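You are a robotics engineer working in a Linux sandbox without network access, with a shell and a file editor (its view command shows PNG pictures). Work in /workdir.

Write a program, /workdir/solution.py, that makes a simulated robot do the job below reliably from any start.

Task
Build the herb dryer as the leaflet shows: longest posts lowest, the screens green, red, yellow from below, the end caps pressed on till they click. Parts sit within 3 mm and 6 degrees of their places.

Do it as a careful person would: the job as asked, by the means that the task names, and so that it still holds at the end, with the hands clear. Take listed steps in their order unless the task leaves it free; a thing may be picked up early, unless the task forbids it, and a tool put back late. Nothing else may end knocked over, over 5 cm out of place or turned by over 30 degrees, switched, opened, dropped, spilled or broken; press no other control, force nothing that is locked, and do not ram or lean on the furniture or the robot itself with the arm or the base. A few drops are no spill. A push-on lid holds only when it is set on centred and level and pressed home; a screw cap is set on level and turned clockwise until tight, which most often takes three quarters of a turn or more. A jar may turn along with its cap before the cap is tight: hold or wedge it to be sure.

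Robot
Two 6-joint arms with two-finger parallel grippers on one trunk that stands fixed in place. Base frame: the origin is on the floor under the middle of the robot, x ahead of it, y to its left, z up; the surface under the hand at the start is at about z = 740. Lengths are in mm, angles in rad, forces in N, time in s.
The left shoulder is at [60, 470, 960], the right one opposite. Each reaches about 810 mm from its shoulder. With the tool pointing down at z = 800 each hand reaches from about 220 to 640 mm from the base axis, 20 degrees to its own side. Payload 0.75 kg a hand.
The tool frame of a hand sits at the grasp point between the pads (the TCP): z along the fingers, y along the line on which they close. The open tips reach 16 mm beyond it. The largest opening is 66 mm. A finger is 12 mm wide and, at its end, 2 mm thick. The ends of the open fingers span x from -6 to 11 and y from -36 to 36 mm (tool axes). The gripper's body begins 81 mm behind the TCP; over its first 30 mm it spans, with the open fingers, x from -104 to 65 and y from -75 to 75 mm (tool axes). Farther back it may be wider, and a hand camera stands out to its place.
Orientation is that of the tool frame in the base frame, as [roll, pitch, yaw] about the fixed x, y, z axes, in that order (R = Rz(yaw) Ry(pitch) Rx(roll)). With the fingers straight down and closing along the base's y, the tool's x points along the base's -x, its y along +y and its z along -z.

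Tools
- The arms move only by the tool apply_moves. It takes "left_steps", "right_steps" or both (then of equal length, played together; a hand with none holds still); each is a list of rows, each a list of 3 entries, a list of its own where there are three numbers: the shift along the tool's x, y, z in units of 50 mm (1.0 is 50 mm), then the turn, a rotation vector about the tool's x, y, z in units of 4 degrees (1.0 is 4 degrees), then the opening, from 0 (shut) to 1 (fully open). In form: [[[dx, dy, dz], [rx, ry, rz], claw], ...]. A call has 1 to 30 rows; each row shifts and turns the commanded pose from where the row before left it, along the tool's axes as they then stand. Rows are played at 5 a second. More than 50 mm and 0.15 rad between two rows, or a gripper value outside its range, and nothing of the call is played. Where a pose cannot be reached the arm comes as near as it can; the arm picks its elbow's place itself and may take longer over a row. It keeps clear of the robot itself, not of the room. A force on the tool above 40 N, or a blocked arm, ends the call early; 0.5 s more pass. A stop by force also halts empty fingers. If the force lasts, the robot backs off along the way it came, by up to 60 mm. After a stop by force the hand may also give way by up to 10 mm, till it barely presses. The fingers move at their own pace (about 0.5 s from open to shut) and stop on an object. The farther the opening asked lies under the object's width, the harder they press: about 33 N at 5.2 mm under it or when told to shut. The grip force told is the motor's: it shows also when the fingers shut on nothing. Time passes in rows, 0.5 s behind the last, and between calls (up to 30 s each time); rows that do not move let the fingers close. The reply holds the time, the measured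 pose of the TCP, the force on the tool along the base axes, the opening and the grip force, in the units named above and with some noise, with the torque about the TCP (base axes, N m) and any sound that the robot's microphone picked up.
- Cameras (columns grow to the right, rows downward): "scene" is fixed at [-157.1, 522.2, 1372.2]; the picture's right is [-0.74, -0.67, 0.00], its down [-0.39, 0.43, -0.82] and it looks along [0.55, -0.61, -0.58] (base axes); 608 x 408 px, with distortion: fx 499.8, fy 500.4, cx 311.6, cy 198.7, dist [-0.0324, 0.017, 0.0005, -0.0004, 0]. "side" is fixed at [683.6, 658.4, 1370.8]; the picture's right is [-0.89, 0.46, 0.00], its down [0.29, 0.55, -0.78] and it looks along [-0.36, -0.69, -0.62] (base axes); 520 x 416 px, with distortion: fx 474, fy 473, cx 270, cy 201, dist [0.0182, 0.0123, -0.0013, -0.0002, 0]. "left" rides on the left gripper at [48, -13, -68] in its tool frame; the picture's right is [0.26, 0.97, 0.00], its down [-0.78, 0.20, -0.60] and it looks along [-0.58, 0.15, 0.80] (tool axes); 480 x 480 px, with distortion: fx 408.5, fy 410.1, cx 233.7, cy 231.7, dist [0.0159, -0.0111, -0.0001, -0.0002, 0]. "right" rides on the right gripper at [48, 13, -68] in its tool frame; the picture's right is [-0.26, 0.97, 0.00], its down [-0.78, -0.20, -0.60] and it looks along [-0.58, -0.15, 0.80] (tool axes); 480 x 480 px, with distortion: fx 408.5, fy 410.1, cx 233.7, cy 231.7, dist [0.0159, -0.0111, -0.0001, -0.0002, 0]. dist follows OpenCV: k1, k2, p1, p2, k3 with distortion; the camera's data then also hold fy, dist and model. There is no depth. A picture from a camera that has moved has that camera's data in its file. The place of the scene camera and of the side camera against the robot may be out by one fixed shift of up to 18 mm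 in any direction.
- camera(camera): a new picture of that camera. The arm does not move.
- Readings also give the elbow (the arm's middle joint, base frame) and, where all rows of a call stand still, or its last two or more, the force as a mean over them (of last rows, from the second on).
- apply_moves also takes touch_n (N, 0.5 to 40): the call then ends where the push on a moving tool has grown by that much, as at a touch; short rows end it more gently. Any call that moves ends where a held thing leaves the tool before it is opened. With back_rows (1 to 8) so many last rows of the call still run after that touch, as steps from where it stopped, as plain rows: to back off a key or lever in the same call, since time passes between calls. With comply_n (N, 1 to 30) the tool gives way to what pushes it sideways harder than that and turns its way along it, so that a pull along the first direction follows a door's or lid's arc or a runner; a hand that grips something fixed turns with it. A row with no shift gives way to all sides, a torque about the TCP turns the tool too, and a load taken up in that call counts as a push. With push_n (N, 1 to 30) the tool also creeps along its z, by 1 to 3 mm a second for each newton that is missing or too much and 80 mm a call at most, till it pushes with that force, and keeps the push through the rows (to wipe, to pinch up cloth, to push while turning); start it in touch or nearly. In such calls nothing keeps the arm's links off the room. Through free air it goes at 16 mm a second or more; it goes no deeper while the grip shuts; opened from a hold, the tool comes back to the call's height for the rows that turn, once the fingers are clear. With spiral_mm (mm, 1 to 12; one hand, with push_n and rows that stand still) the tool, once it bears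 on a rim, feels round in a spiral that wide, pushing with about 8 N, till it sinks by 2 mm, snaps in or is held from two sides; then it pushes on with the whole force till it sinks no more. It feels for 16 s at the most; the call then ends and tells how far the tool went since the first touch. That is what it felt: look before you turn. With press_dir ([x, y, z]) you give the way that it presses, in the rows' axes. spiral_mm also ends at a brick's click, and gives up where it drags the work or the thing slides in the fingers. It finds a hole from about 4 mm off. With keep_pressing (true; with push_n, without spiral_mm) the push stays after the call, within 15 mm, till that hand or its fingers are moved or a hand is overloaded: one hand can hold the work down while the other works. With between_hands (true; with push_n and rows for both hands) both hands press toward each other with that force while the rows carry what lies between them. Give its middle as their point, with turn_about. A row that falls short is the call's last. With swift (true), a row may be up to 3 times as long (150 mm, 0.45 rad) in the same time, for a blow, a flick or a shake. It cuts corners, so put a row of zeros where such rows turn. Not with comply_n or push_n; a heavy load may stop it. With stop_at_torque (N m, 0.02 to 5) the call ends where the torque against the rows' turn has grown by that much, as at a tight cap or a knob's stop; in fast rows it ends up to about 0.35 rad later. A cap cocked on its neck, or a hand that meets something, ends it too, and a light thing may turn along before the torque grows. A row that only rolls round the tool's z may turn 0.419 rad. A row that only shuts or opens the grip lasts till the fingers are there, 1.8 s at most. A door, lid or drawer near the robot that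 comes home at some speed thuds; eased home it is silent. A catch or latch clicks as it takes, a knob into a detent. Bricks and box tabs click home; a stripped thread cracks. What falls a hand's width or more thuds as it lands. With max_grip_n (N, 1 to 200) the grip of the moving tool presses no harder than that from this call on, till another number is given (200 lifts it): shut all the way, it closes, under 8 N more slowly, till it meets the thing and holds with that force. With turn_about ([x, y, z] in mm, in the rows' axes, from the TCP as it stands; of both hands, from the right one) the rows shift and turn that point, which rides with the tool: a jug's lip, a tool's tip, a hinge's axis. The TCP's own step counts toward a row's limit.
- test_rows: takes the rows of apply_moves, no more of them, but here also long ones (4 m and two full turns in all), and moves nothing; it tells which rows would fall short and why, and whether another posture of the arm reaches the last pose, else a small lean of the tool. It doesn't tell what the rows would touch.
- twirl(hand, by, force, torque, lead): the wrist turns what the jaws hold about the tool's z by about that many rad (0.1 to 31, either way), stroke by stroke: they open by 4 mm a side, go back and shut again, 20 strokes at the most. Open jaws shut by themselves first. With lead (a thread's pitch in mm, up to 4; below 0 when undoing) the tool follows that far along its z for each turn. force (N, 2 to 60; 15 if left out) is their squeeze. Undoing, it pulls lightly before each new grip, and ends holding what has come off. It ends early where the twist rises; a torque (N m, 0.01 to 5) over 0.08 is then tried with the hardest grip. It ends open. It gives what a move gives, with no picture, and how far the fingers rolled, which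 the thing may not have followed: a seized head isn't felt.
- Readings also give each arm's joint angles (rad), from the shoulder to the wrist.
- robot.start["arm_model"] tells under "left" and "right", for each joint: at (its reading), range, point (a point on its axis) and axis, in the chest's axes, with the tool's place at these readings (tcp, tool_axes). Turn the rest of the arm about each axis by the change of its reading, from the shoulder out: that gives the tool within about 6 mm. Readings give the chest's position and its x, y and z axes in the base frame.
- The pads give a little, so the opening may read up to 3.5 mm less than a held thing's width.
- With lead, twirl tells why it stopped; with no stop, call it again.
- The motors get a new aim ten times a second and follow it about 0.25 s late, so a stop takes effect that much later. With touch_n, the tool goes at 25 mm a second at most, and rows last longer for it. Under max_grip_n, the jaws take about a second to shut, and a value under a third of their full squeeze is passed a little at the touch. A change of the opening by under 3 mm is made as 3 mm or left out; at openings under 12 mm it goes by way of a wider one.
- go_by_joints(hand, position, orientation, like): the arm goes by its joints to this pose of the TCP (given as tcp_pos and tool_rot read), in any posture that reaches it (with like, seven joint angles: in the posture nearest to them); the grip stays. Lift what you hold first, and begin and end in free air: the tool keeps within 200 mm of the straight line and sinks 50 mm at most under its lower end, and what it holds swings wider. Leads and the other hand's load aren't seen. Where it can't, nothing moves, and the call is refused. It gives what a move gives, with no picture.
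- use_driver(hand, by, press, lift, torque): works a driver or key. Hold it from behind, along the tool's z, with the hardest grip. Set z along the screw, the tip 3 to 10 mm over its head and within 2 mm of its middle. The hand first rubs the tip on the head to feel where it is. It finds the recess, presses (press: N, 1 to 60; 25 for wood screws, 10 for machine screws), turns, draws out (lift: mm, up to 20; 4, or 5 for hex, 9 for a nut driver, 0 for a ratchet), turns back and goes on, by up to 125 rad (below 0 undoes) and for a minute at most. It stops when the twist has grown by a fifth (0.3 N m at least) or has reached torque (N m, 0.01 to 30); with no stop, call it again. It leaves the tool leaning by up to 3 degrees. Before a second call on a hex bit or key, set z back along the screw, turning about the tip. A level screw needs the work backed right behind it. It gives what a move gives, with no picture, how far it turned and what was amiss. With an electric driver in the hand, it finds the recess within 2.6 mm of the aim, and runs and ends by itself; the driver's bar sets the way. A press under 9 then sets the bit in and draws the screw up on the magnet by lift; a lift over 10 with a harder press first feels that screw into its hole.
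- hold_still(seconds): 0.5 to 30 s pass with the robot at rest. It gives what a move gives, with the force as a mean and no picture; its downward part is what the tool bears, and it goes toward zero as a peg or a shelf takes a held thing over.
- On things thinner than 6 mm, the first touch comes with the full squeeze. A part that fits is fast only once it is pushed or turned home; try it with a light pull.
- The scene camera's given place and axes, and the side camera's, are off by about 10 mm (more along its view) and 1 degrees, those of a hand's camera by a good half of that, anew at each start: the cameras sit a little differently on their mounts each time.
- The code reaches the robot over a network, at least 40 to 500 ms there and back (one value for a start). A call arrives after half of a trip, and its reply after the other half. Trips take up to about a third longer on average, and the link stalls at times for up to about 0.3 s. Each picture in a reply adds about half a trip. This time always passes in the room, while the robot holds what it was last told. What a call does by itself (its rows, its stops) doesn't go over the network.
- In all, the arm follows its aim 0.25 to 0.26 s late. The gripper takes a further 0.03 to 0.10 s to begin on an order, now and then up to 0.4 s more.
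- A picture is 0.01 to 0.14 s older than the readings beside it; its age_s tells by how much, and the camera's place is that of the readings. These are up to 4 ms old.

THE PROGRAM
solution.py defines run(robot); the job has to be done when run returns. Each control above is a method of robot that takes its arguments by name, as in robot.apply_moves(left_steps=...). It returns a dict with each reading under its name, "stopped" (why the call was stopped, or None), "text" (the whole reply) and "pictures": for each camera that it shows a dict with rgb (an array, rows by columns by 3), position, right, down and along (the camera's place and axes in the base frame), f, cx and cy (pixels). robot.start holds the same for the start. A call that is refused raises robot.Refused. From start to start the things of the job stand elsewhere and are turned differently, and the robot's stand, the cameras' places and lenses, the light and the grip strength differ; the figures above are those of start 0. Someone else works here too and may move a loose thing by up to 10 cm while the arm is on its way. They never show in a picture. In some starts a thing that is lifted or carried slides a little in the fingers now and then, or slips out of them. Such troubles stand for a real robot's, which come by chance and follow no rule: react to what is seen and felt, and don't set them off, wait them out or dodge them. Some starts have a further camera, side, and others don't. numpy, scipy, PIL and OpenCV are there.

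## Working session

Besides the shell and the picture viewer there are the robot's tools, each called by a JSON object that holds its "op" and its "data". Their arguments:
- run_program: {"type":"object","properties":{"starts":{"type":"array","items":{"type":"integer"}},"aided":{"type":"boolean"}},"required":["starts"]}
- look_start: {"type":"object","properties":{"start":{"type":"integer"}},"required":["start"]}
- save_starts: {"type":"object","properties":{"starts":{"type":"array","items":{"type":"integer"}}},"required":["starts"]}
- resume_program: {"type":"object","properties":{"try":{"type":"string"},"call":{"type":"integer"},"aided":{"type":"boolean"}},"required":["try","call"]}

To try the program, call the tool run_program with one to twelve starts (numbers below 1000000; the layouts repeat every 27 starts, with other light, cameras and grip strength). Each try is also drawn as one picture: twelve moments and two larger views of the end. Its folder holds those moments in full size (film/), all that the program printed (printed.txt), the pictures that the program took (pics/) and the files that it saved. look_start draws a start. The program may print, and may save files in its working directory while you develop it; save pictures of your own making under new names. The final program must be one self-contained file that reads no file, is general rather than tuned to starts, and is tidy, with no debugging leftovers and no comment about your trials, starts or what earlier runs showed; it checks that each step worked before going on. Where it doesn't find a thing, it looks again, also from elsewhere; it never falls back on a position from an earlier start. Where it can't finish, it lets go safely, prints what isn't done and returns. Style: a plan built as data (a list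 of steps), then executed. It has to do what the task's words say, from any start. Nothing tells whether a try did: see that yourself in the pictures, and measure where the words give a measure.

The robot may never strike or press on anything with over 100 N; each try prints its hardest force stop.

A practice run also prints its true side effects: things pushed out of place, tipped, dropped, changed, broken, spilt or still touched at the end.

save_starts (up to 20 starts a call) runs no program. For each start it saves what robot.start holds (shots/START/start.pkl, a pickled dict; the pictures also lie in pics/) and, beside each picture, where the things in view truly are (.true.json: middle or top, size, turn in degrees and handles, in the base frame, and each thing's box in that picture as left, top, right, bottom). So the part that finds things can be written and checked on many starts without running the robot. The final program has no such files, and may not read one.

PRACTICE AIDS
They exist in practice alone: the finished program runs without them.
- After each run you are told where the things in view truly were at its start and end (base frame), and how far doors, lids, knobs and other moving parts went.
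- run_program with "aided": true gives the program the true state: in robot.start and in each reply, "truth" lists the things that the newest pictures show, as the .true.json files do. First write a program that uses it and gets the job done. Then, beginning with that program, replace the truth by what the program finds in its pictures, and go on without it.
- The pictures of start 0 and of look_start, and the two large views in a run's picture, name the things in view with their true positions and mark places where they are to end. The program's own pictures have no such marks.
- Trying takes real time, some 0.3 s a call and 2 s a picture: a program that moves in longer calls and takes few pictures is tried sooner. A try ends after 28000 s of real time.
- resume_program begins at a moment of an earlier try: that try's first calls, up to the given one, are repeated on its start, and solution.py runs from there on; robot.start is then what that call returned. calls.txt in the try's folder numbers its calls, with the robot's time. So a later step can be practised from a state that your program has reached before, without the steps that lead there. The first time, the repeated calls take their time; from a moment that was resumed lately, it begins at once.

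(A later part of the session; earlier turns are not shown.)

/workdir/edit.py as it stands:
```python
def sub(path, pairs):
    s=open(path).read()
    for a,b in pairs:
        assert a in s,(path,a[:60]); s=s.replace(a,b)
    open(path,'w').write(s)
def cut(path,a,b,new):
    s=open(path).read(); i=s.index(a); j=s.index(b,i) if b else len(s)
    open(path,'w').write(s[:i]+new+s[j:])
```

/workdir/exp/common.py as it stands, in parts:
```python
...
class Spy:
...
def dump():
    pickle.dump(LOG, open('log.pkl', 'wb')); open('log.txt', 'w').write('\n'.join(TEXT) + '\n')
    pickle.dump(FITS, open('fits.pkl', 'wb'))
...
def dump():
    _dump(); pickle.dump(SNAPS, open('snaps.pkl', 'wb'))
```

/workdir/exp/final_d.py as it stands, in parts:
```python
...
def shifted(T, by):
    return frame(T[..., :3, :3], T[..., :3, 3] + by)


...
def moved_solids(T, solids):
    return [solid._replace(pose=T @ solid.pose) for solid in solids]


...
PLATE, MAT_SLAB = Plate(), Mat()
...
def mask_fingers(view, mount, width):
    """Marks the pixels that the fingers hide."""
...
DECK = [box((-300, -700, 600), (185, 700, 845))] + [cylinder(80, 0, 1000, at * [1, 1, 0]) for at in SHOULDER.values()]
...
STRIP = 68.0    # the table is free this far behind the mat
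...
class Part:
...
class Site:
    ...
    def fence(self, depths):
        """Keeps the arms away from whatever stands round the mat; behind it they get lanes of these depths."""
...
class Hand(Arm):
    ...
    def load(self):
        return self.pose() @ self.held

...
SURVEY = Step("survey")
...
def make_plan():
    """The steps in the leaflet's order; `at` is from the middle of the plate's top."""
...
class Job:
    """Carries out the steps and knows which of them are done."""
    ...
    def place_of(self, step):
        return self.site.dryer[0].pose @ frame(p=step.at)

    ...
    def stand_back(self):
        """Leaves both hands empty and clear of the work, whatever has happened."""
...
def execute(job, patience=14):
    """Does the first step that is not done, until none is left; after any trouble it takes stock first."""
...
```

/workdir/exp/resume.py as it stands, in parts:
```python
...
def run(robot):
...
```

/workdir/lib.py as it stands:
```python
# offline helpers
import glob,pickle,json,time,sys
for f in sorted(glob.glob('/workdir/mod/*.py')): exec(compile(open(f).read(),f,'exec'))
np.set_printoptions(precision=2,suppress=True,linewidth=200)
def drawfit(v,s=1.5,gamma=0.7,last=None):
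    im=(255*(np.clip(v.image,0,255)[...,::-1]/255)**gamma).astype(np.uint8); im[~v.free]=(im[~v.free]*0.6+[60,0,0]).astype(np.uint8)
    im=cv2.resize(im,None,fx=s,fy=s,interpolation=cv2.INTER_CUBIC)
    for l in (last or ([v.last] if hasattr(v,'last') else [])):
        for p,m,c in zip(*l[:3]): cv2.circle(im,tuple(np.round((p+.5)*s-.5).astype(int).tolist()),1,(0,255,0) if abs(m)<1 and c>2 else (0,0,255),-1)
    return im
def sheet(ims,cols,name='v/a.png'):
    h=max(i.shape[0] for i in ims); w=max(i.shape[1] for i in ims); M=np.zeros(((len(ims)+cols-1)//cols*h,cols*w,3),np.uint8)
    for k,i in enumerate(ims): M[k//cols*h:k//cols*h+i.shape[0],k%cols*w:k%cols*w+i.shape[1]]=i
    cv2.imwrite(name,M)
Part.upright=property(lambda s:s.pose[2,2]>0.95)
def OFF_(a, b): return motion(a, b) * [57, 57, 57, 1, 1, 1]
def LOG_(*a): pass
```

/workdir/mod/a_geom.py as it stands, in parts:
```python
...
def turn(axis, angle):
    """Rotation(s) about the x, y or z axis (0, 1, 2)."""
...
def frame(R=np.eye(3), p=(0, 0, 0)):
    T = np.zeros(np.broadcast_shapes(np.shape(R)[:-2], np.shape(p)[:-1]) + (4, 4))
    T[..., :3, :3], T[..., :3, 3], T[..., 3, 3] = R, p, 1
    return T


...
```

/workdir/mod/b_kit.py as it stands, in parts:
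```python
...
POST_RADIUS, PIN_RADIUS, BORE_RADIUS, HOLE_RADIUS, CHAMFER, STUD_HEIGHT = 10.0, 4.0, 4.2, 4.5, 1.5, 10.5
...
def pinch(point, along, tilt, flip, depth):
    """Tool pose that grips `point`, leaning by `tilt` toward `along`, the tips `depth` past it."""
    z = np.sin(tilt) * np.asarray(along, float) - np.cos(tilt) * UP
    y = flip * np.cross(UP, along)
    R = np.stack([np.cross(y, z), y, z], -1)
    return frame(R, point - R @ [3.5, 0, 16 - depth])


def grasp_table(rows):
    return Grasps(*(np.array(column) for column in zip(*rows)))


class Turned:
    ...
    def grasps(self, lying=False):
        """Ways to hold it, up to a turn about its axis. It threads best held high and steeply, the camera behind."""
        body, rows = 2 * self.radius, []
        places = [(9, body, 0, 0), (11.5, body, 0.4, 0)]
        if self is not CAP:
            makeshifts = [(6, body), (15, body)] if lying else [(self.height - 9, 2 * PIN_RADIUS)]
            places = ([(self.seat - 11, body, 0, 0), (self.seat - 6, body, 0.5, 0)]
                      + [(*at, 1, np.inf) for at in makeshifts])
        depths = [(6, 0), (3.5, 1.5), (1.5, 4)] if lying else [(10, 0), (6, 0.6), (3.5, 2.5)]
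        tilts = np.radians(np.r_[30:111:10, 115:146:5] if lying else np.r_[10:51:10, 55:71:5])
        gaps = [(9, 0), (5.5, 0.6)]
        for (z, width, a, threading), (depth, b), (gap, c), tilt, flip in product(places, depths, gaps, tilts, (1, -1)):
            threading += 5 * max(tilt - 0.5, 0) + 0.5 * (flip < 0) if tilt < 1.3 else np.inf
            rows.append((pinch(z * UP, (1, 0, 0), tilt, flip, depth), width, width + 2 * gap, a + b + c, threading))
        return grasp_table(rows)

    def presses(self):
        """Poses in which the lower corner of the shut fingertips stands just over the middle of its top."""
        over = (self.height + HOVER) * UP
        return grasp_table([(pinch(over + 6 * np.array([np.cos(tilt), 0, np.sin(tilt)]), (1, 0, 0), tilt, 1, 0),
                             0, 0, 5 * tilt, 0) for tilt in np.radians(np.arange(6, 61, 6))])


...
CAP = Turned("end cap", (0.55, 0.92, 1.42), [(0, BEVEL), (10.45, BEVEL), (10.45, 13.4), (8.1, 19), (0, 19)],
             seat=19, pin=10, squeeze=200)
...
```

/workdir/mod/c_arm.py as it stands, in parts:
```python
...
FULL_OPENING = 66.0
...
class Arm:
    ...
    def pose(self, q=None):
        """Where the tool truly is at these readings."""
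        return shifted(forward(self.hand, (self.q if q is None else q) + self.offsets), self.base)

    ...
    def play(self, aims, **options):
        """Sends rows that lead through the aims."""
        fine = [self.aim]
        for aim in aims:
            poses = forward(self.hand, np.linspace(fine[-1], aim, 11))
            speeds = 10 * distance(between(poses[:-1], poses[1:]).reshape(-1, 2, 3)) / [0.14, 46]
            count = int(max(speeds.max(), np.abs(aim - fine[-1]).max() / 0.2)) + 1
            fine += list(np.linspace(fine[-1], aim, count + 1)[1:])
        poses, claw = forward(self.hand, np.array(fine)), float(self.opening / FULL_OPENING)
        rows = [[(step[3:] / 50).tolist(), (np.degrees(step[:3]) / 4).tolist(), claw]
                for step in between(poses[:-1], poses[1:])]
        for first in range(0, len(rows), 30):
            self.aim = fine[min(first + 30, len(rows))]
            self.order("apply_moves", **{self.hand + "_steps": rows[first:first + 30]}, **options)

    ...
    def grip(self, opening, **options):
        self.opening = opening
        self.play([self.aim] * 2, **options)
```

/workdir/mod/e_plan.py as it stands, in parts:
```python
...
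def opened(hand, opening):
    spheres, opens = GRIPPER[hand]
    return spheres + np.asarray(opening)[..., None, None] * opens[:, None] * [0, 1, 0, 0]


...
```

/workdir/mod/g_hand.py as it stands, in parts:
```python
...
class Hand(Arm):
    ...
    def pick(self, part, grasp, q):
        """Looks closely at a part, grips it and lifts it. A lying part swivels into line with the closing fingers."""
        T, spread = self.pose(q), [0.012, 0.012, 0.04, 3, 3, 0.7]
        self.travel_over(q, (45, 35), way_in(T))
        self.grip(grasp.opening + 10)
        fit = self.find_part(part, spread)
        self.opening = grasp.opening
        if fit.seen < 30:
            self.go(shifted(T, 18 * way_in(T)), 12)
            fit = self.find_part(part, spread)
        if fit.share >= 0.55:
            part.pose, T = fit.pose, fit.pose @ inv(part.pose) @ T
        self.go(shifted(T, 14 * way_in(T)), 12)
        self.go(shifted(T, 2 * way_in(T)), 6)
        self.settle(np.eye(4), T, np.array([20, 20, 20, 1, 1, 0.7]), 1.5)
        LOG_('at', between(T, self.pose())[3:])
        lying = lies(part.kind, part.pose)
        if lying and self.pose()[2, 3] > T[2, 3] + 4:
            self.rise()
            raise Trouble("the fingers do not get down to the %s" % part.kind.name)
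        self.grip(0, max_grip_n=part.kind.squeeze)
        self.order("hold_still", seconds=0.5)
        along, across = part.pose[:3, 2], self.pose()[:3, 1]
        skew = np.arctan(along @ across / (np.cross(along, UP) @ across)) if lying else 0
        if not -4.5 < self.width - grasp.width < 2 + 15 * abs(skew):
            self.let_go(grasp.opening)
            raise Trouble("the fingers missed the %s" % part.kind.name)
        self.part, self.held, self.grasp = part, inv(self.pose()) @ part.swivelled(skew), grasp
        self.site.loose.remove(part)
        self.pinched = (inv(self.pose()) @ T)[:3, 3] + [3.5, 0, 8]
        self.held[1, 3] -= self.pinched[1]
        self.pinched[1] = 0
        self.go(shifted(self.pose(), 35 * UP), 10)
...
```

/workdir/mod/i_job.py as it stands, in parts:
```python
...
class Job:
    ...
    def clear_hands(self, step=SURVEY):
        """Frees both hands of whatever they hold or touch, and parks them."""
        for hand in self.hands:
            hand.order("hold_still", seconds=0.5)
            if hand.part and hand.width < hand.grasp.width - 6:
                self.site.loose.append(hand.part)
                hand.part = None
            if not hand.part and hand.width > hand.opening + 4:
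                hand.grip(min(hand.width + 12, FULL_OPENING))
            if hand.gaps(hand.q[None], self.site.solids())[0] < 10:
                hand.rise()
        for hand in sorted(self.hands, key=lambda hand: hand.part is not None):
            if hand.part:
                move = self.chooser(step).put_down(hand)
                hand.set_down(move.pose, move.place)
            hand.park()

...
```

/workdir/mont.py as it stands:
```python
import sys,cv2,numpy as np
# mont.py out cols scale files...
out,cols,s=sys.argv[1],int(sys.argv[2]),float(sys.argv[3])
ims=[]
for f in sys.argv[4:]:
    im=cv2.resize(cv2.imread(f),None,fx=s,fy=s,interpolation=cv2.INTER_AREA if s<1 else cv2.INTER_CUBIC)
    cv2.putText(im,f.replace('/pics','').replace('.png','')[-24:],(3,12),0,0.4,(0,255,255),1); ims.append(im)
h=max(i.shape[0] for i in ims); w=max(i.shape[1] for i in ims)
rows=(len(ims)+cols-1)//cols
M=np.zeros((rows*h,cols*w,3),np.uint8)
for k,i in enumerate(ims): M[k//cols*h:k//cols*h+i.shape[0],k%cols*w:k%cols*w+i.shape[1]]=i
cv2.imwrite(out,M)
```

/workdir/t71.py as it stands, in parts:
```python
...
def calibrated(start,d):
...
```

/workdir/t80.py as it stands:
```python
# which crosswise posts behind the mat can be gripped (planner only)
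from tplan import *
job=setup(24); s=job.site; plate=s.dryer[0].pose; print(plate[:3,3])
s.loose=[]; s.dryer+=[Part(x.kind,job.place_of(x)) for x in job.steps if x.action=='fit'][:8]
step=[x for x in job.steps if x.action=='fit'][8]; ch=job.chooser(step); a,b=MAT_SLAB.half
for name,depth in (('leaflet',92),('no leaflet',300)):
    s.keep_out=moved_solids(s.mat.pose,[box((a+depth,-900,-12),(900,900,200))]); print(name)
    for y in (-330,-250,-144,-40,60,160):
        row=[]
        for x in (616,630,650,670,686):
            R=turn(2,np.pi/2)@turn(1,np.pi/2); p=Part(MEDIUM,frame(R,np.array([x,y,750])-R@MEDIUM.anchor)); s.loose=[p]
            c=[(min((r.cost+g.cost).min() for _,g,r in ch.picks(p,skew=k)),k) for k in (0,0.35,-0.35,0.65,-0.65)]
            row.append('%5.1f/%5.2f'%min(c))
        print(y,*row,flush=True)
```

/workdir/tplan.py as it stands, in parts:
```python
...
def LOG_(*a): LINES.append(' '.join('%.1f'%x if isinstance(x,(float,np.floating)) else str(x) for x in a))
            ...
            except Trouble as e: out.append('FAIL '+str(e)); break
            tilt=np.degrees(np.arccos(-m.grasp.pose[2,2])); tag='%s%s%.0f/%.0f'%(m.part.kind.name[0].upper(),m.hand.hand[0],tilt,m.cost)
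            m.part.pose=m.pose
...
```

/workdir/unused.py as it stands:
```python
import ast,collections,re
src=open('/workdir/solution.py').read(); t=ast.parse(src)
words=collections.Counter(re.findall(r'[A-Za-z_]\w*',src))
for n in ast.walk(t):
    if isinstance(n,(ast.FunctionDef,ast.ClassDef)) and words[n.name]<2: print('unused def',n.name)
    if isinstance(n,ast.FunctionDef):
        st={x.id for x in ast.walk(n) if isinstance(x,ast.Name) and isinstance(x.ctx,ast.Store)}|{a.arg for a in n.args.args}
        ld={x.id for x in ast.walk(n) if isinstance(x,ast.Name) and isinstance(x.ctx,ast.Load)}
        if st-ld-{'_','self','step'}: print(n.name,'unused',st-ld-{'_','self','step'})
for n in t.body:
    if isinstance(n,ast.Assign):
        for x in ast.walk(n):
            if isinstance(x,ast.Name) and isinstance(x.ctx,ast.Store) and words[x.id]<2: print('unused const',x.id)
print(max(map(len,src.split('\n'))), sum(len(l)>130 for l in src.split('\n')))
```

```bash
cd /workdir; cat runs/02[79]_*/printed.txt runs/03[01]_*/printed.txt runs/042_*/printed.txt 2>/dev/null | cut -c1-110 | sed 's/[0-9.]\+/N/g' | sort | uniq -c | sort -rn | head -30; cat t71.py; cat exp/full.py | head -70; cat exp/b3.py 2>/dev/null; ls keep
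```

```text
     45 The dryer is built and all four caps have clickedN
      5 fit muslin cover: the fingers missed the muslin cover
      5 fit medium post: no hand can bring the medium post to its place
      4 fit short post: no hand can bring the short post to its place
      3 fit yellow screen: the left arm was stopped: stopped in row N (left hand): the held thing left the tool; the c
      2 fit short post: the short post is not where it was seen
      2 fit red screen: the right arm was stopped: stopped in row N (right hand): the held thing left the tool; the co
      2 fit red screen: the right arm was stopped: stopped in row N (right hand): the force on the tool passed its lim
      2 fit end cap: the end cap is not where it was seen
      1 survey: the right arm was stopped: stopped (right hand): the force on the tool passed its limit at N N (the r
      1 fit short post: the short post does not sit in its place
      1 fit short post: the left arm is not where it was sent
      1 fit short post: the fingers missed the short post
      1 fit red screen: the fingers missed the red screen
      1 fit muslin cover: the right arm was stopped: stopped in row N (right hand): the held thing left the tool; the 
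      1 fit medium post: the medium post is not where it was seen
      1 fit medium post: something fell
      1 fit green screen: the right arm was stopped: stopped in row N (right hand): the held thing left the tool; the 
      1 fit green screen: the green screen does not sit in its place
      1 fit end cap: out of reach
      1 Not done: fit short post, fit yellow screen, fit muslin cover, fit end cap, press end cap, fit end cap, press 
      1 Not done: fit muslin cover, fit end cap, press end cap, fit end cap, press end cap, fit end cap, press end cap
      1 Not done: fit medium post, fit red screen, fit short post, fit short post, fit short post, fit short post, fit
from t62 import *
import lib
lib.LOG_=lambda *a:None
def calibrated(start,d):
    job=setup(start); P=pictures(d); L,Rr=job.hands
    v=viewof(L,P[0][1]); found=find_plate(v); seen=v.pose@found; level=rot(np.cross(seen[:3,2],UP)); x,y,_=v.pose[:3,3]+level@(seen-v.pose)[:3,3]
    plate=frame(turn(2,rotvec(level@seen[:3,:3])[2]),(x,y,PLATE_TOP)); print('plate',x,y); done=set()
    for n,j in P[1:24]:
        h=job.hands['right' in n]; e=h.eye
        if h.hand in done: continue
        v=viewof(h,j)
        if len(e.of_fingers)<3: e.sight_fingers(v)
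        if e.sight_plate(v,plate) and len(e.of_plate)>=8:
            e.drop_outliers()
            if len(e.of_plate)>=8: done.add(h.hand); print(h.hand,np.degrees(e.errors[:6]),e.errors[6:9],'mount',np.degrees(e.errors[9:12]),e.errors[12:])
    job.site.dryer=[Part(PLATE,plate)]
    return job,P
if __name__=='__main__':
    job,P=calibrated(128,'keep/pics128'); L=job.hands[0]; plate=job.site.dryer[0].pose
    pickle.dump((plate,[(h.offsets,h.base,h.eye.mount,h.eye.greys) for h in job.hands]),open('keep/cal128.pkl','wb'))
    off=plate[:3,3]-[460,-140,772]
    post=Part(SHORT,frame(turn(2,0.03)@turn(1,np.pi/2),np.array([610.5,44.9,750])+off)); ims=[]
    for (n,j),w in (([p for p in P if p[0]=='704_left'][0],41),(pictures('runs/032_start128/pics')[0],31.1)):
        v=viewof(L,j,w); fit=post.find(locate,v,[0.012,0.012,0.04,3,3,3],[]); T=L.pose(v.q)
        print(n,fit.share,'post',fit.pose[:3,3]-off,fit.pose[:3,2],'q',v.q); print('tool',T[:3,3]-off,'x',T[:3,0],'y',T[:3,1],'z',T[:3,2])
        print('tips',apply(T,[[-1,w/2,16],[9,w/2,16],[-1,-w/2,16],[9,-w/2,16]])-off)
        print('axis in tool',apply(inv(T)@fit.pose,np.outer([0,17,22,28],UP)))
def run(robot):
    robot = Spy(robot); job = None
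    try:
        job = Job(robot, make_plan()[:NSTEPS]); execute(job); job.stand_back()
    except Exception as e:
        LOG_(traceback.format_exc()); print('EXC', repr(e)[:200])
    finally:
        print('done', sum(map(job.done, job.steps)), 'of', len(job.steps))
        dump(); pickle.dump((SURVEYS, job.site.dryer[0].pose if job.site.dryer else None, robot.start.get('truth'), {h.hand: (h.offsets, h.base, h.eye.mount) for h in job.hands}), open('survey.pkl', 'wb'))
NSTEPS = 99
def run(robot):
    job = setup(robot, 18); L = job.hands[0]; s = job.site
    try:
        job.do(SURVEY); step = job.steps[-1]
        post = next(p for p in s.loose if p.kind is SHORT)
        # the straight grasp at the end of the shoulder's range
        keep = JOINT_HIGH[1]; JOINT_HIGH[1] = 1.24
        move = job.chooser(step).relay(post); JOINT_HIGH[1] = keep
        np.set_printoptions(precision=3); print('straight', move.cost, move.pick)
        np.set_printoptions(precision=1)
        try:
            job.take(move); L.set_down(move.pose, move.place); print('straight ok')
        except Trouble as e:
            print('straight', e); job.do(SURVEY); post = next(p for p in s.loose if p.kind is SHORT)
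            move = job.chooser(step).relay(post, skew=-0.5); job.take(move); L.set_down(move.pose, move.place); print('-0.5 ok')
        for skew in (0.35, -0.5, 0.65, -0.65, 0.5, -0.35):
            post = next(p for p in s.loose if p.kind is SHORT)
            if not lies(SHORT, post.pose): print('stands'); break
            c = job.chooser(step)
            hand, grasps, reach = c.picks(post, skew=skew)[0]
            tilt = np.degrees(np.arccos(-grasps.pose[:, 2, 2]))
            cost = reach.cost + grasps.cost + 100 * (tilt < 119) + 100 * (grasps.cost - 2 - 6 * abs(skew) < 1.4)
            b = cost.argmin(); pose = post.pose
            move = Move(cost[b], hand, post, chosen(grasps, b), reach.q[b], None, pose)
            try:
                job.take(move); back = shifted(L.load(), (762 - L.load()[2, 3]) * UP)
                L.set_down(back, L.solve_near(back @ inv(L.held))); print(skew, 'ok')
            except Trouble as e:
                print(skew, e); job.do(SURVEY)
        job.stand_back()
    except Exception: print(traceback.format_exc()[-600:])
    finally: dump()
cal128.pkl
calls159.txt
film114
film118
film123
pics114
pics118
pics123
pics128
pics159
```

```bash
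cd /workdir; rm -rf old_mod_ctx11; cp -r mod old_mod_ctx11; cat > e11.py <<'E'
from edit import sub
sub('mod/b_kit.py',[('''            rows.append((pinch(z * UP, (1, 0, 0), tilt, flip, depth), width, width + 2 * gap, a + b + c, threading))
        return grasp_table(rows)
''','''            rows.append((pinch(z * UP, (1, 0, 0), tilt, flip, depth), width, width + 2 * gap, a + b + c, threading))
        return grasp_table(rows + self.by_its_ends() * lying)

    def by_its_ends(self):
        """Ways to hold it by its two faces, for when it lies too near something for a finger to get behind it."""
        crosswise, depth = frame(turn(0, np.pi / 2), self.anchor), -2 if self is CAP else -PIN_RADIUS - 1.2
        return [(crosswise @ pinch(np.zeros(3), (1, 0, 0), 0, flip, depth), self.seat, self.seat + 10, 8, np.inf)
                for flip in (1, -1)]
''')])
sub('mod/c_arm.py',[('''        self.opening = opening
        self.play([self.aim] * 2, **options)''','''        self.opening = min(opening, FULL_OPENING)
        self.play([self.aim] * 2, **options)''')])
sub('mod/i_job.py',[('hand.grip(min(hand.width + 12, FULL_OPENING))','hand.grip(hand.width + 12)')])
sub('mod/g_hand.py',[('''        along, across = part.pose[:3, 2], self.pose()[:3, 1]
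        skew = np.arctan(along @ across / (np.cross(along, UP) @ across)) if lying else 0
''','''        (x, y, _), (u, v, _) = part.pose[:3, 2], self.pose()[:3, 1]
        skew = math.remainder(np.arctan2(v, u) - np.arctan2(y, x), np.pi / 2) * lying
'''),('''        self.opening = grasp.opening
''','''        self.opening = min(grasp.opening, FULL_OPENING)
''')])
E
python e11.py; head -22 mod/a_geom.py; cat build.sh
python - <<'E'
import numpy as np, math
UP=np.array([0,0,1.])
for a in (0.3,2.0,-1.0):
  for s in (0.2,-0.5):
    for f in (1,-1):
        along=np.array([np.cos(a),np.sin(a),0]); b=a+s+f*np.pi/2; across=np.array([np.cos(b),np.sin(b),0])
        print(round(np.arctan(along@across/(np.cross(along,UP)@across)),3), round(math.remainder(b-a,np.pi/2),3),end=' | ')
E
```

```text
"""Builds the herb dryer: posts, screens, cover and end caps, stacked as on the leaflet.

The hand cameras first calibrate both arms on the base plate and find the parts. The plan is a
list of steps; for each one a part is chosen, looked at, gripped, measured in the hand, set on its
pins and looked at again. Lengths are in mm, angles in rad; poses are 4 x 4 matrices.
"""
from collections import namedtuple
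from itertools import product

import cv2
import numpy as np
from scipy.optimize import least_squares, linear_sum_assignment, lsq_linear
from scipy.spatial.transform import Rotation


# ---------------------------------------------------------------- poses

UP = np.array([0.0, 0.0, 1.0])


def unit(v):
    v = np.asarray(v, float)
#!/bin/bash
# build.sh [experiment file]   (without: the final program, debug lines stripped)
cd /workdir
if [ -n "$1" ]; then cat $(ls mod/*.py | grep -v z_) exp/common.py "$@" > solution.py; else cat mod/*.py | grep -v "^ *LOG_(" > solution.py; fi
python -c "import ast;ast.parse(open('solution.py').read())"
0.2 0.2 | 0.2 0.2 | -0.5 -0.5 | -0.5 -0.5 | 0.2 0.2 | 0.2 0.2 | -0.5 -0.5 | -0.5 -0.5 | 0.2 0.2 | 0.2 0.2 | -0.5 -0.5 | -0.5 -0.5 | 
```

```bash
cd /workdir; cp old_mod_ctx11/{g_hand,c_arm}.py mod/; cat > e11b.py <<'E'
from edit import sub
sub('mod/c_arm.py',[('float(self.opening / FULL_OPENING)','min(float(self.opening / FULL_OPENING), 1.0)')])
sub('mod/e_plan.py',[('np.asarray(opening)[..., None, None]','np.minimum(opening, FULL_OPENING)[..., None, None]')])
sub('mod/g_hand.py',[('''        skew = np.arctan(along @ across / (np.cross(along, UP) @ across)) if lying else 0
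''','''        crossing = np.arctan2(along @ across, np.cross(along, UP) @ across)
        skew = (crossing + np.pi / 4) % (np.pi / 2) - np.pi / 4 if lying else 0
''')])
E
python e11b.py; grep -n "opening\|\.width" mod/d_*.py; diff -r old_mod_ctx11 mod | grep -v pycache
sed -i "s/for name,depth in (('leaflet',92),('no leaflet',300)):/for name,depth in (('leaflet',92),('leaflet less margin',82)):/" t80.py; OMP_NUM_THREADS=1 timeout 550 python t80.py
```

```text
mod/d_xcalib.py:45:        view.q, view.width, view.grey = arm.q, arm.width, np.median(self.greys or [np.ones(3)], axis=0)
mod/d_xcalib.py:51:        mask_fingers(view, self.mount, view.width)
mod/d_xcalib.py:60:        outline = carried(inv(self.mount), finger_outline(view.width))
diff -r old_mod_ctx11/b_kit.py mod/b_kit.py
93c93,99
<         return grasp_table(rows)
---
>         return grasp_table(rows + self.by_its_ends() * lying)
> 
>     def by_its_ends(self):
>         """Ways to hold it by its two faces, for when it lies too near something for a finger to get behind it."""
>         crosswise, depth = frame(turn(0, np.pi / 2), self.anchor), -2 if self is CAP else -PIN_RADIUS - 1.2
>         return [(crosswise @ pinch(np.zeros(3), (1, 0, 0), 0, flip, depth), self.seat, self.seat + 10, 8, np.inf)
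>                 for flip in (1, -1)]
diff -r old_mod_ctx11/c_arm.py mod/c_arm.py
102c102
<         poses, claw = forward(self.hand, np.array(fine)), float(self.opening / FULL_OPENING)
---
>         poses, claw = forward(self.hand, np.array(fine)), min(float(self.opening / FULL_OPENING), 1.0)
diff -r old_mod_ctx11/e_plan.py mod/e_plan.py
32c32
<     return spheres + np.asarray(opening)[..., None, None] * opens[:, None] * [0, 1, 0, 0]
---
>     return spheres + np.minimum(opening, FULL_OPENING)[..., None, None] * opens[:, None] * [0, 1, 0, 0]
diff -r old_mod_ctx11/g_hand.py mod/g_hand.py
154c154,155
<         skew = np.arctan(along @ across / (np.cross(along, UP) @ across)) if lying else 0
---
>         crossing = np.arctan2(along @ across, np.cross(along, UP) @ across)
>         skew = (crossing + np.pi / 4) % (np.pi / 2) - np.pi / 4 if lying else 0
diff -r old_mod_ctx11/i_job.py mod/i_job.py
167c167
<                 hand.grip(min(hand.width + 12, FULL_OPENING))
---
>                 hand.grip(hand.width + 12)
[ 460. -140.  772.]
leafletTraceback (most recent call last):
  File "/workdir/t80.py", line 12, in <module>
    c=[(min((r.cost+g.cost).min() for _,g,r in ch.picks(p,skew=k)),k) for k in (0,0.35,-0.35,0.65,-0.65)]
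                                               ~~~~~~~~^^^^^^^^^^
  File "/workdir/mod/h_choose.py", line 37, in picks
    grasps, solids = part.kind.grasps(lies(part.kind, part.pose)), (solids or self.site.solids(part)) + part.solids
                     ~~~~~~~~~~~~~~~~^^^^^^^^^^^^^^^^^^^^^^^^^^^^
  File "/workdir/mod/b_kit.py", line 93, in grasps
    return grasp_table(rows + self.by_its_ends() * lying)
                              ~~~~~~~~~~~~~~~~~~~^~~~~~~
TypeError: can't multiply sequence by non-int of type 'numpy.bool'
```

```bash
cd /workdir; cat t62.py | head -30; cat exp/common.py | head -80
```

```text
# replay the calibration of a run from its saved pictures:  t62.py START PICDIR
from lib import *
import lib,os
def LOG_(*a):
    if a[0] is not None: print('   ',*a)
lib.LOG_=LOG_
def pictures(d):
    out=[]
    for p in sorted(glob.glob(d+'/*.json'),key=lambda p:int(os.path.basename(p).split('_')[0])):
        n=os.path.basename(p)[:-5]
        if n.startswith('000') or 'true' in n: continue
        j=json.load(open(p)); j['rgb']=cv2.imread(p[:-5]+'.png')[...,::-1].copy(); out.append((n,j))
    return out
def setup(start):
    class R: pass
    R.start=pickle.load(open(f'shots/{start}/start.pkl','rb')); return Job(R(),make_plan())
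def viewof(h,j,width=66.):
    v=View(j); v.q=inverse(h.hand,v.pose@inv(h.eye.told_mount),1); v.width=width; v.grey=np.ones(3); h.eye.place(v); return v
if __name__=='__main__':
    job=setup(sys.argv[1]); P=pictures(sys.argv[2])[:24]; L,Rr=job.hands
    v=viewof(L,P[0][1]); found=find_plate(v); seen=v.pose@found; level=rot(np.cross(seen[:3,2],UP)); x,y,_=v.pose[:3,3]+level@(seen-v.pose)[:3,3]
    plate=frame(turn(2,rotvec(level@seen[:3,:3])[2]),(x,y,PLATE_TOP)); print('plate',x,y)
    ims=[]; done=set()
    for n,j in P[1:]:
        h=job.hands['right' in n]; e=h.eye
        if h.hand in done: continue
        v=viewof(h,j); print(n,v.q)
        if len(e.of_fingers)<3:
            k=len(e.of_fingers); e.sight_fingers(v); print('    fingers',len(e.of_fingers)>k,'mount err',np.degrees(e.errors[9:12]),e.errors[12:]); ims.append(drawfit(v,1.0))
        ok=e.sight_plate(v,plate); print('    plate',ok,np.degrees(e.errors[:6]),e.errors[6:9],'mount',np.degrees(e.errors[9:12]),e.errors[12:])


import pickle, traceback
np.set_printoptions(precision=1, suppress=True, linewidth=200)
LOG, TEXT, FITS = [], [], {}
def OFF_(a, b): return motion(a, b) * [57, 57, 57, 1, 1, 1]
def LOG_(*a):
    if len(a) == 1 and a[0] is None: return
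    TEXT.append('%4d %6.1f ' % (len(LOG), next((r['time'] for _, _, r in LOG[::-1] if 'time' in r), 0)) + ' '.join('%.2f' % x if isinstance(x, (float, np.floating)) else str(x) for x in a))
class Spy:
    def __init__(s, robot): s.robot, s.start, s.Refused = robot, robot.start, robot.Refused
    def __getattr__(s, name):
        def call(**k):
            r = getattr(s.robot, name)(**k); LOG.append((name, k, r))
            extra = [l for l in r['text'].split('\n') if any(w in l.lower() for w in ('sound', 'click', 'thud', 'heard'))]
            if r['stopped'] or extra: LOG_('!!', name, r['stopped'], extra)
            return r
        return call
_align = View.align
def _spy_align(self, *a, **k):
    self.last = None; f = _align(self, *a, **k)
    if self.last is not None:
        FITS.setdefault(getattr(self, 'index', 0), []).append([np.float32(x) for x in self.last[:3]])
    return f
View.align = _spy_align
def dump():
    pickle.dump(LOG, open('log.pkl', 'wb')); open('log.txt', 'w').write('\n'.join(TEXT) + '\n')
    pickle.dump(FITS, open('fits.pkl', 'wb'))
TRUE_KINDS = {k.name: k for k in (LONG, MEDIUM, SHORT)}
TRUE_KINDS.update({'green drying screen': GREEN, 'red drying screen': RED, 'yellow drying screen': YELLOW, 'muslin cover': COVER})
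def true_things(robot):
    out = []
    for t in robot.start['truth']:
        if t['name'] not in TRUE_KINDS: continue
        k = TRUE_KINDS[t['name']]; c = np.array(t['centre'], float)
        if t['tilt'] > 45:
            R = turn(2, np.radians(t['yaw'])) @ turn(1, np.pi / 2); out.append([k, frame(R, c - R[:, 2] * k.height / 2)])
        else: out.append([k, frame(p=[c[0], c[1], t['foot_top_z'][0]])])
    off = [p for k, p in out if k is GREEN][0][:3, 3] - [360, 265, 760]
    for x, y in ((330, -118), (330, -66), (330, -14), (333, 141)): out.append([CAP, frame(p=off + [x, y, 752])])
    return out, off
def truth_near(reply, kind, p):
    c = [t for t in reply.get('truth', []) if TRUE_KINDS.get(t['name'], CAP) is kind]
    if not c: return None
    t = min(c, key=lambda t: distance(t['centre'], p)); return np.array(t['centre']) - p, t['tilt'], t['foot_top_z']
SURVEYS = []
_look = Eye.look
def _spy_look(self):
    v = _look(self); v.index = len(LOG); return v
Eye.look = _spy_look
SNAPS = []
_visit_all = Job.visit_all
def _spy_visit_all(self, options):
    views = _visit_all(self, options); SURVEYS.append([(v.index, v.pose, v.free, v.grey) for v in views]); LOG_('views', len(SURVEYS) - 1, len(views)); return views
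Job.visit_all = _spy_visit_all
def snapshot(job, why):
    P = lambda p: p and (p.kind.name, p.pose.copy(), p.clicked); s = job.site
    SNAPS.append(dict(why=why, call=len(LOG), mat=s.mat and s.mat.pose, dryer=[P(p) for p in s.dryer], loose=[P(p) for p in s.loose], racks=s.racks,
        room=None if s.room is None else s.room.astype(np.float16), keep_out=[tuple(x) for x in s.keep_out], unsure=s.unsure,
        hands=[dict(q=h.q, aim=h.aim, offsets=h.offsets, base=h.base, held=h.held, width=h.width, opening=h.opening, pinched=h.pinched, lag=h.lag.copy(), way=h.way,
                    part=P(h.part), grasp=h.grasp and tuple(h.grasp), mount=h.eye.mount, greys=[np.median(h.eye.greys or [np.ones(3)], axis=0)]) for h in job.hands]))
_do = Job.do
def _spy_do(self, step):
    snapshot(self, 'before %s %s' % (step.action, step.kind and step.kind.name))
    try: _do(self, step)
    except Exception as e:
        snapshot(self, 'after %r' % e); raise
Job.do = _spy_do
_dump = dump
def dump():
    _dump(); pickle.dump(SNAPS, open('snaps.pkl', 'wb'))
```

{"op": "save_starts", "data": {"starts": [159]}}

```text
shots/159: start.pkl, pics/000_scene.true.json, pics/000_right.true.json, pics/000_left.true.json, pics/000_side.true.json
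```

```bash
cd /workdir; python - <<'E'
from edit import sub
sub('mod/b_kit.py',[('rows + self.by_its_ends() * lying','rows + self.by_its_ends() if lying else rows')])
E
OMP_NUM_THREADS=1 timeout 550 python t80.py
```

```text
[ 460. -140.  772.]
leaflet
-330  14.1/ 0.00  10.3/ 0.00  11.7/ 0.00  14.4/-0.65  15.0/ 0.00
-250  18.6/ 0.35  10.8/ 0.00  12.2/-0.65  14.5/-0.65   inf/-0.65
-144  19.9/-0.65  13.8/-0.65  12.4/-0.65  14.6/-0.65  15.3/ 0.00
-40   inf/-0.65   inf/-0.65  20.8/-0.65   inf/-0.65   inf/-0.65
60  15.6/ 0.00  18.0/ 0.00  18.0/ 0.65  23.3/-0.65   inf/-0.65
160  14.3/ 0.00  11.7/ 0.00  12.2/ 0.65  14.9/ 0.00  15.1/ 0.00
leaflet less margin
-330  14.2/ 0.00  14.4/ 0.00  12.5/ 0.00  14.8/ 0.00  17.5/ 0.00
-250  19.1/ 0.65  15.0/-0.65  13.1/ 0.00  17.3/ 0.35   inf/-0.65
-144  20.6/-0.65  15.4/-0.65  15.0/-0.65  18.2/-0.65   inf/-0.65
-40   inf/-0.65   inf/-0.65  21.1/-0.65   inf/-0.65   inf/-0.65
60  15.6/ 0.00  18.0/ 0.00  18.0/ 0.65   inf/-0.65   inf/-0.65
160  14.4/ 0.00  14.5/ 0.00  13.1/ 0.00  14.9/ 0.00  17.2/ 0.00
```

```bash
cd /workdir; cat > t81.py <<'E'
from t71 import *
job,P=calibrated(159,'keep/pics159'); plate=job.site.dryer[0].pose
pickle.dump((plate,[(h.offsets,h.base,h.eye.mount,h.eye.greys) for h in job.hands]),open('keep/cal159.pkl','wb'))
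E
OMP_NUM_THREADS=1 python t81.py
cat > mk159.py <<'F'
# debug program that takes up 042_start159 at its end (call 837):  mk159.py BODYFILE
import sys,pickle,base64,zlib,subprocess,numpy as np
st=pickle.load(open('shots/159/start.pkl','rb')); cal=pickle.load(open('keep/cal159.pkl','rb'))
cal=(cal[0],[(a,b,c,[np.median(g,axis=0)]) for a,b,c,g in cal[1]])
pics={h:dict(p,rgb=np.zeros_like(p['rgb'])) for h,p in st['pictures'].items() if h in('left','right')}
blob=base64.b64encode(zlib.compress(pickle.dumps((cal,pics),2))).decode()
open('exp/resume.py','w').write('''
import base64, zlib
def setup(robot, nsteps=99):
    (plate, cal), pics = pickle.loads(zlib.decompress(base64.b64decode("%s")))
    robot = Spy(robot); robot.start = dict(robot.start, pictures=pics)
    job = Job(robot, make_plan()[:nsteps]); s = job.site; s.dryer = [Part(PLATE, plate)]
    for h, c in zip(job.hands, cal):
        h.offsets, h.base, h.eye.mount, h.eye.greys = c; mask_fingers(h.eye.blank, h.eye.mount, FULL_OPENING); h.opening = h.width
    s.dryer += [Part(x.kind, job.place_of(x)) for x in job.steps if x.action == 'fit'][:8]
    s.deck = moved_solids(frame(p=np.mean([hand.base for hand in job.hands], axis=0)), DECK)
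    job.finished = {x for x in job.steps if x.kind is None and x != SURVEY and x.action != 'inspect'}
    s.mat = Part(MAT_SLAB, shifted(plate, [-26, 0, -20])); s.fence([STRIP])
    return job
'''%blob+open(sys.argv[1]).read())
subprocess.run(['./build.sh','exp/resume.py'])
F
```

```text
plate 454.08653838483656 -138.49089525258134
left [ 0.12 -0.09  0.06 -1.15  0.44  0.1 ] [-1.58  1.43  0.64] mount [-0.12  0.48  0.23] [0.99 4.8  1.54]
right [ 1.12 -0.    0.29 -3.52  0.85 -0.71] [-1.64  2.91  0.58] mount [-0.14  0.03  0.72] [-6.02 -0.21 -1.85]
```

```bash
cd /workdir; cat > exp/c1.py <<'E'
def run(robot):
    job = setup(robot, 13)
    try:
        execute(job, 3); job.stand_back()
    except Exception: print(traceback.format_exc()[-600:])
    finally: print('done', sum(map(job.done, job.steps)), 'of', len(job.steps)); dump()
E
python mk159.py exp/c1.py
```

```text
(no output)
```

{"op": "resume_program", "data": {"try": "042_start159", "call": 837, "aided": true}}

```text
start 159: the program ran to its end; ended at 2060 s after 119 calls; force stops 0; side effects: none; picture: runs/047_start159/film.png
truly, at the start (base frame, mm): long post middle [540.0, -12.0, 794.0], turned -90.0 degrees; long post middle [460.0, -320.0, 794.0], turned -90.0 degrees; long post middle [380.0, 40.0, 794.0], turned -90.0 degrees; long post middle [460.0, -268.0, 794.0], turned -90.0 degrees; green drying screen middle [360.0, 165.0, 769.0], turned -90.0 degrees; medium post middle [597.0, -333.0, 787.0], turned -94.0 degrees; medium post middle [305.0, -28.0, 787.0], turned 174.0 degrees; medium post middle [417.0, -308.0, 787.0], turned 154.0 degrees; medium post middle [641.0, 85.0, 750.0], turned 88.0 degrees; red drying screen middle [510.0, -445.0, 769.0], turned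 -90.0 degrees; short post middle [306.0, -314.0, 784.0], turned 132.0 degrees; short post middle [326.0, 17.0, 784.0], turned 52.0 degrees; short post middle [358.0, -296.0, 784.0], turned -106.0 degrees; short post middle [274.0, 176.0, 784.0], turned 6.0 degrees; yellow drying screen middle [510.0, 165.0, 769.0], turned -90.0 degrees; muslin cover middle [360.0, -445.0, 773.0], turned -90.0 degrees
truly, at the end (base frame, mm): long post middle [506.0, -70.0, 814.0], turned -99.0 degrees; long post middle [414.0, -210.0, 814.0], turned -68.0 degrees; long post middle [414.0, -70.0, 814.0], turned -97.0 degrees; long post middle [506.0, -210.0, 814.0], turned -128.0 degrees; green drying screen middle [460.0, -140.0, 837.0], turned -90.0 degrees; medium post middle [414.0, -210.0, 881.0], turned -139.0 degrees; medium post middle [507.0, -70.0, 881.0], turned 152.0 degrees; medium post middle [507.0, -210.0, 881.0], turned 165.0 degrees; medium post middle [414.0, -70.0, 881.0], turned 137.0 degrees; red drying screen middle [510.0, -445.0, 769.0], turned -90.0 degrees; short post middle [306.0, -314.0, 784.0], turned 131.0 degrees; short post middle [326.0, 17.0, 784.0], turned 52.0 degrees; short post middle [358.0, -296.0, 784.0], turned -106.0 degrees; short post middle [274.0, 176.0, 784.0], turned 6.0 degrees; yellow drying screen middle [510.0, 165.0, 769.0], turned -90.0 degrees; muslin cover middle [360.0, -445.0, 773.0], turned -90.0 degrees
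done 13 of 13
```

```bash
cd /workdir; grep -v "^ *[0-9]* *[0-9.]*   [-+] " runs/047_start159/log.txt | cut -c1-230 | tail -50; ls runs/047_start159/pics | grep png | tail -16
```

```text
  43 1884.7 views 0 12
  53 1902.6 views 1 3
  53 1902.6 table [ 92.  80.  80.  84.  84.  84.  88.  88.  88.  92.  96.  96.  96. 200. 200. 200. 200. 200. 200. 200.]
  53 1902.6 dryer 0.92 [ 0.  -0.   0.   0.2 -1.   1. ]
  53 1902.6   end 0.86 310.05 [-0.1 -0.1  0.5  1.  -1.7  0.3]
  53 1902.6   end 0.85 368.54 [-0.1 -0.3 -0.1 -0.8 -1.3  0.5]
  53 1902.6   end 0.87 378.05 [ 0.1 -0.1 -0.2 -0.2 -1.1  1. ]
  53 1902.6 guess medium post [ 678.6 -145.8  750. ] [-0.1 -1.   0. ]
  60 1946.8 views 2 2
  60 1946.8 relay 38.69
  60 1946.8 == medium post right cost 38.69 [ 681.1 -143.   749.5] up [ 0. -1. -0.] to [292.   90.6 762. ] [ 1.  -0.2  0. ] tilt 90 [ -3.5 -21.2  21. ] 52.00 [ 0.6  1.2  0.8 -0.7  0.6  1.1] [ 1.1  0.9  1.1  0.2  0.8 -0.3]
  65 1969.4 pick 0.95 88.30 [-1.6  0.3  1. ]
  70 1975.8 at [ 0.4 -1.4  0.9]
  73 1980.6 width 41.70 -0.01
  75 1982.1 load 0.93 115.97 [-0.1  0.5 -1.   0.7  0.1 -0.1]
  79 1990.4 load 0.92 115.70 [-0.8  0.2 -0.5  0.2 -0.  -0.4]
  82 1995.0   set [ 0.5 -0.5  0.1  0.4  2.3  0.3] [1.5 3.3 7.6]
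  83 1995.9   set [ 0.1 -0.5  0.1  0.3  0.9 -0.1] [-0.6  0.   6.6]
  85 1999.2 == medium post left cost 12.30 [326.5  84.2 762. ] up [ 1.  -0.2  0. ] to [ 408.3 -208.6  846. ] [0. 0. 1.] tilt 60 [-6.9  0.  39. ] 38.00 [-0.8  1.   1.1 -0.3  1.5 -0.5] [-1.1  1.1  0.7  0.2  0.3 -0.2]
  92 2016.2 pick 0.98 129.04 [ 2.9 -1.4  1.4]
  95 2020.6 at [ 0.5 -0.3  1.1]
  98 2025.7 width 18.90 -0.00
 100 2027.3 load 0.95 133.82 [-0.   0.1 -0.1  0.1  0.3  0.1]
 106 2039.4 load 0.93 133.55 [ 0.1  0.3 -0.1 -0.3  0.7  2.2]
 106 2039.4 goal 0.97 75.18 [-1.  -2.3 -0.6] [-0.2  0.   0.1]
 107 2041.0 hover 0 [ 0.3  0.   0.3  0.2  1.  13.9]
 108 2041.9   down [ 0.8  0.6 -0.2 -2.2  1.2  1.6] [-3.3  6.1  1.2]
 109 2042.9   seat [-0.   0.3 -0.3 -0.1 -0.1  0.6] [ 1.3 -3.8  4.4]
 111 2044.3 load 0.90 134.17 [ 0.   0.  -0.1 -0.2  0.   0.1]
 111 2044.3 goal 0.82 73.98 [-0.1 -1.9 -0.1] [-0.3  0.4 -0.1]
 111 2044.3   seen [-0.2  0.3 -0.  -0.6 -0.8  0.1]
 115 2050.5   end 0.96 51.01 [-0.7 -0.1 -0.  -0.3 -2.9 -0.4]
922_left.png
928_right.png
931_right.png
934_right.png
938_right.png
941_right.png
944_right.png
948_right.png
951_right.png
954_right.png
958_right.png
961_right.png
966_right.png
977_right.png
981_right.png
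994_left.png
```

```bash
cd /workdir; P=runs/047_start159/pics; python mont.py v/m.png 4 0.8 $P/966_right.png $P/977_right.png $P/981_right.png $P/994_left.png
sed -i "s|tag='%s%s%.0f/%.0f'%(m.part.kind.name\[0\].upper(),|tag='%s%s%.0f/%.0f'%(m.part.kind.name[0].upper()+'ENDS'*bool(m.part.kind.round and m.grasp.width==m.part.kind.seat),|" tplan.py; grep -c ENDS tplan.py
(OMP_NUM_THREADS=1 python tplan.py 3 5 6 9 11 12 13 14 15 > keep/plan_a.txt 2>&1 &) ; OMP_NUM_THREADS=1 timeout 570 python tplan.py 20 24 22 16 17 19 21 25 26 > keep/plan_b.txt 2>&1; cat keep/plan_?.txt | python -c "
import sys,re
for l in sys.stdin: print(l.split(']')[0]+']', re.findall(r'\[[A-Z][^>]*>',l), 'FAIL' in l)"
```

```text
1
3 [460. -90.] ['[Ml130/30>'] False
5 [460.  10.] ['[Ml115/27>'] False
6 [560.  10.] ['[Mr125/27>'] False
20 [ 460. -140.] ['[Sr110/25>', '[Sl130/34>'] False
24 [ 460. -140.] ['[Ml120/32>'] False
```

View /workdir/v/m.png

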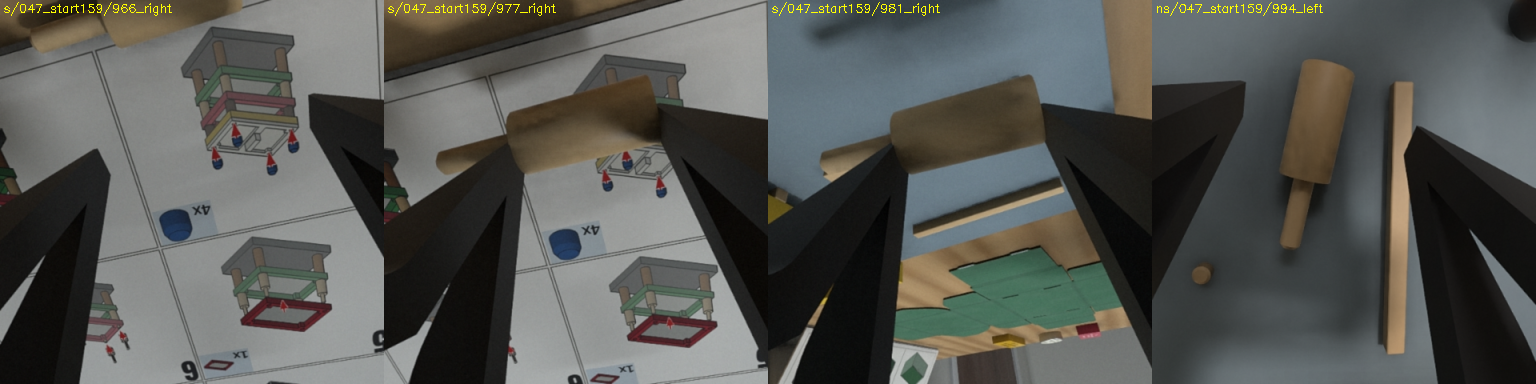

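```bash
cd /workdir; pkill -f tplan.py; cat keep/plan_a.txt | cut -c1-20; grep -c ENDS keep/plan_?.txt; ./build.sh; python unused.py; awk 'length>120' solution.py; grep -c "LOG_" solution.py; grep -n "open(\|pickle\|truth" solution.py; diff exp/final_d.py solution.py; cp solution.py exp/final_e.py
```

```text
3 [460. -90.] 232s L
5 [460.  10.] 205s L
6 [560.  10.] 105s L
9 [ 460. -140.] 163s
keep/plan_a.txt:0
keep/plan_b.txt:0
grasps unused {'lying'}
outline unused {'eye'}
120 0
0
344c344,350
<         return grasp_table(rows)
---
>         return grasp_table(rows + self.by_its_ends() if lying else rows)
> 
>     def by_its_ends(self):
>         """Ways to hold it by its two faces, for when it lies too near something for a finger to get behind it."""
>         crosswise, depth = frame(turn(0, np.pi / 2), self.anchor), -2 if self is CAP else -PIN_RADIUS - 1.2
>         return [(crosswise @ pinch(np.zeros(3), (1, 0, 0), 0, flip, depth), self.seat, self.seat + 10, 8, np.inf)
>                 for flip in (1, -1)]
550c556
<         poses, claw = forward(self.hand, np.array(fine)), float(self.opening / FULL_OPENING)
---
>         poses, claw = forward(self.hand, np.array(fine)), min(float(self.opening / FULL_OPENING), 1.0)
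997c1003
<     return spheres + np.asarray(opening)[..., None, None] * opens[:, None] * [0, 1, 0, 0]
---
>     return spheres + np.minimum(opening, FULL_OPENING)[..., None, None] * opens[:, None] * [0, 1, 0, 0]
1554c1560,1561
<         skew = np.arctan(along @ across / (np.cross(along, UP) @ across)) if lying else 0
---
>         crossing = np.arctan2(along @ across, np.cross(along, UP) @ across)
>         skew = (crossing + np.pi / 4) % (np.pi / 2) - np.pi / 4 if lying else 0
2028c2035
<                 hand.grip(min(hand.width + 12, FULL_OPENING))
---
>                 hand.grip(hand.width + 12)
```

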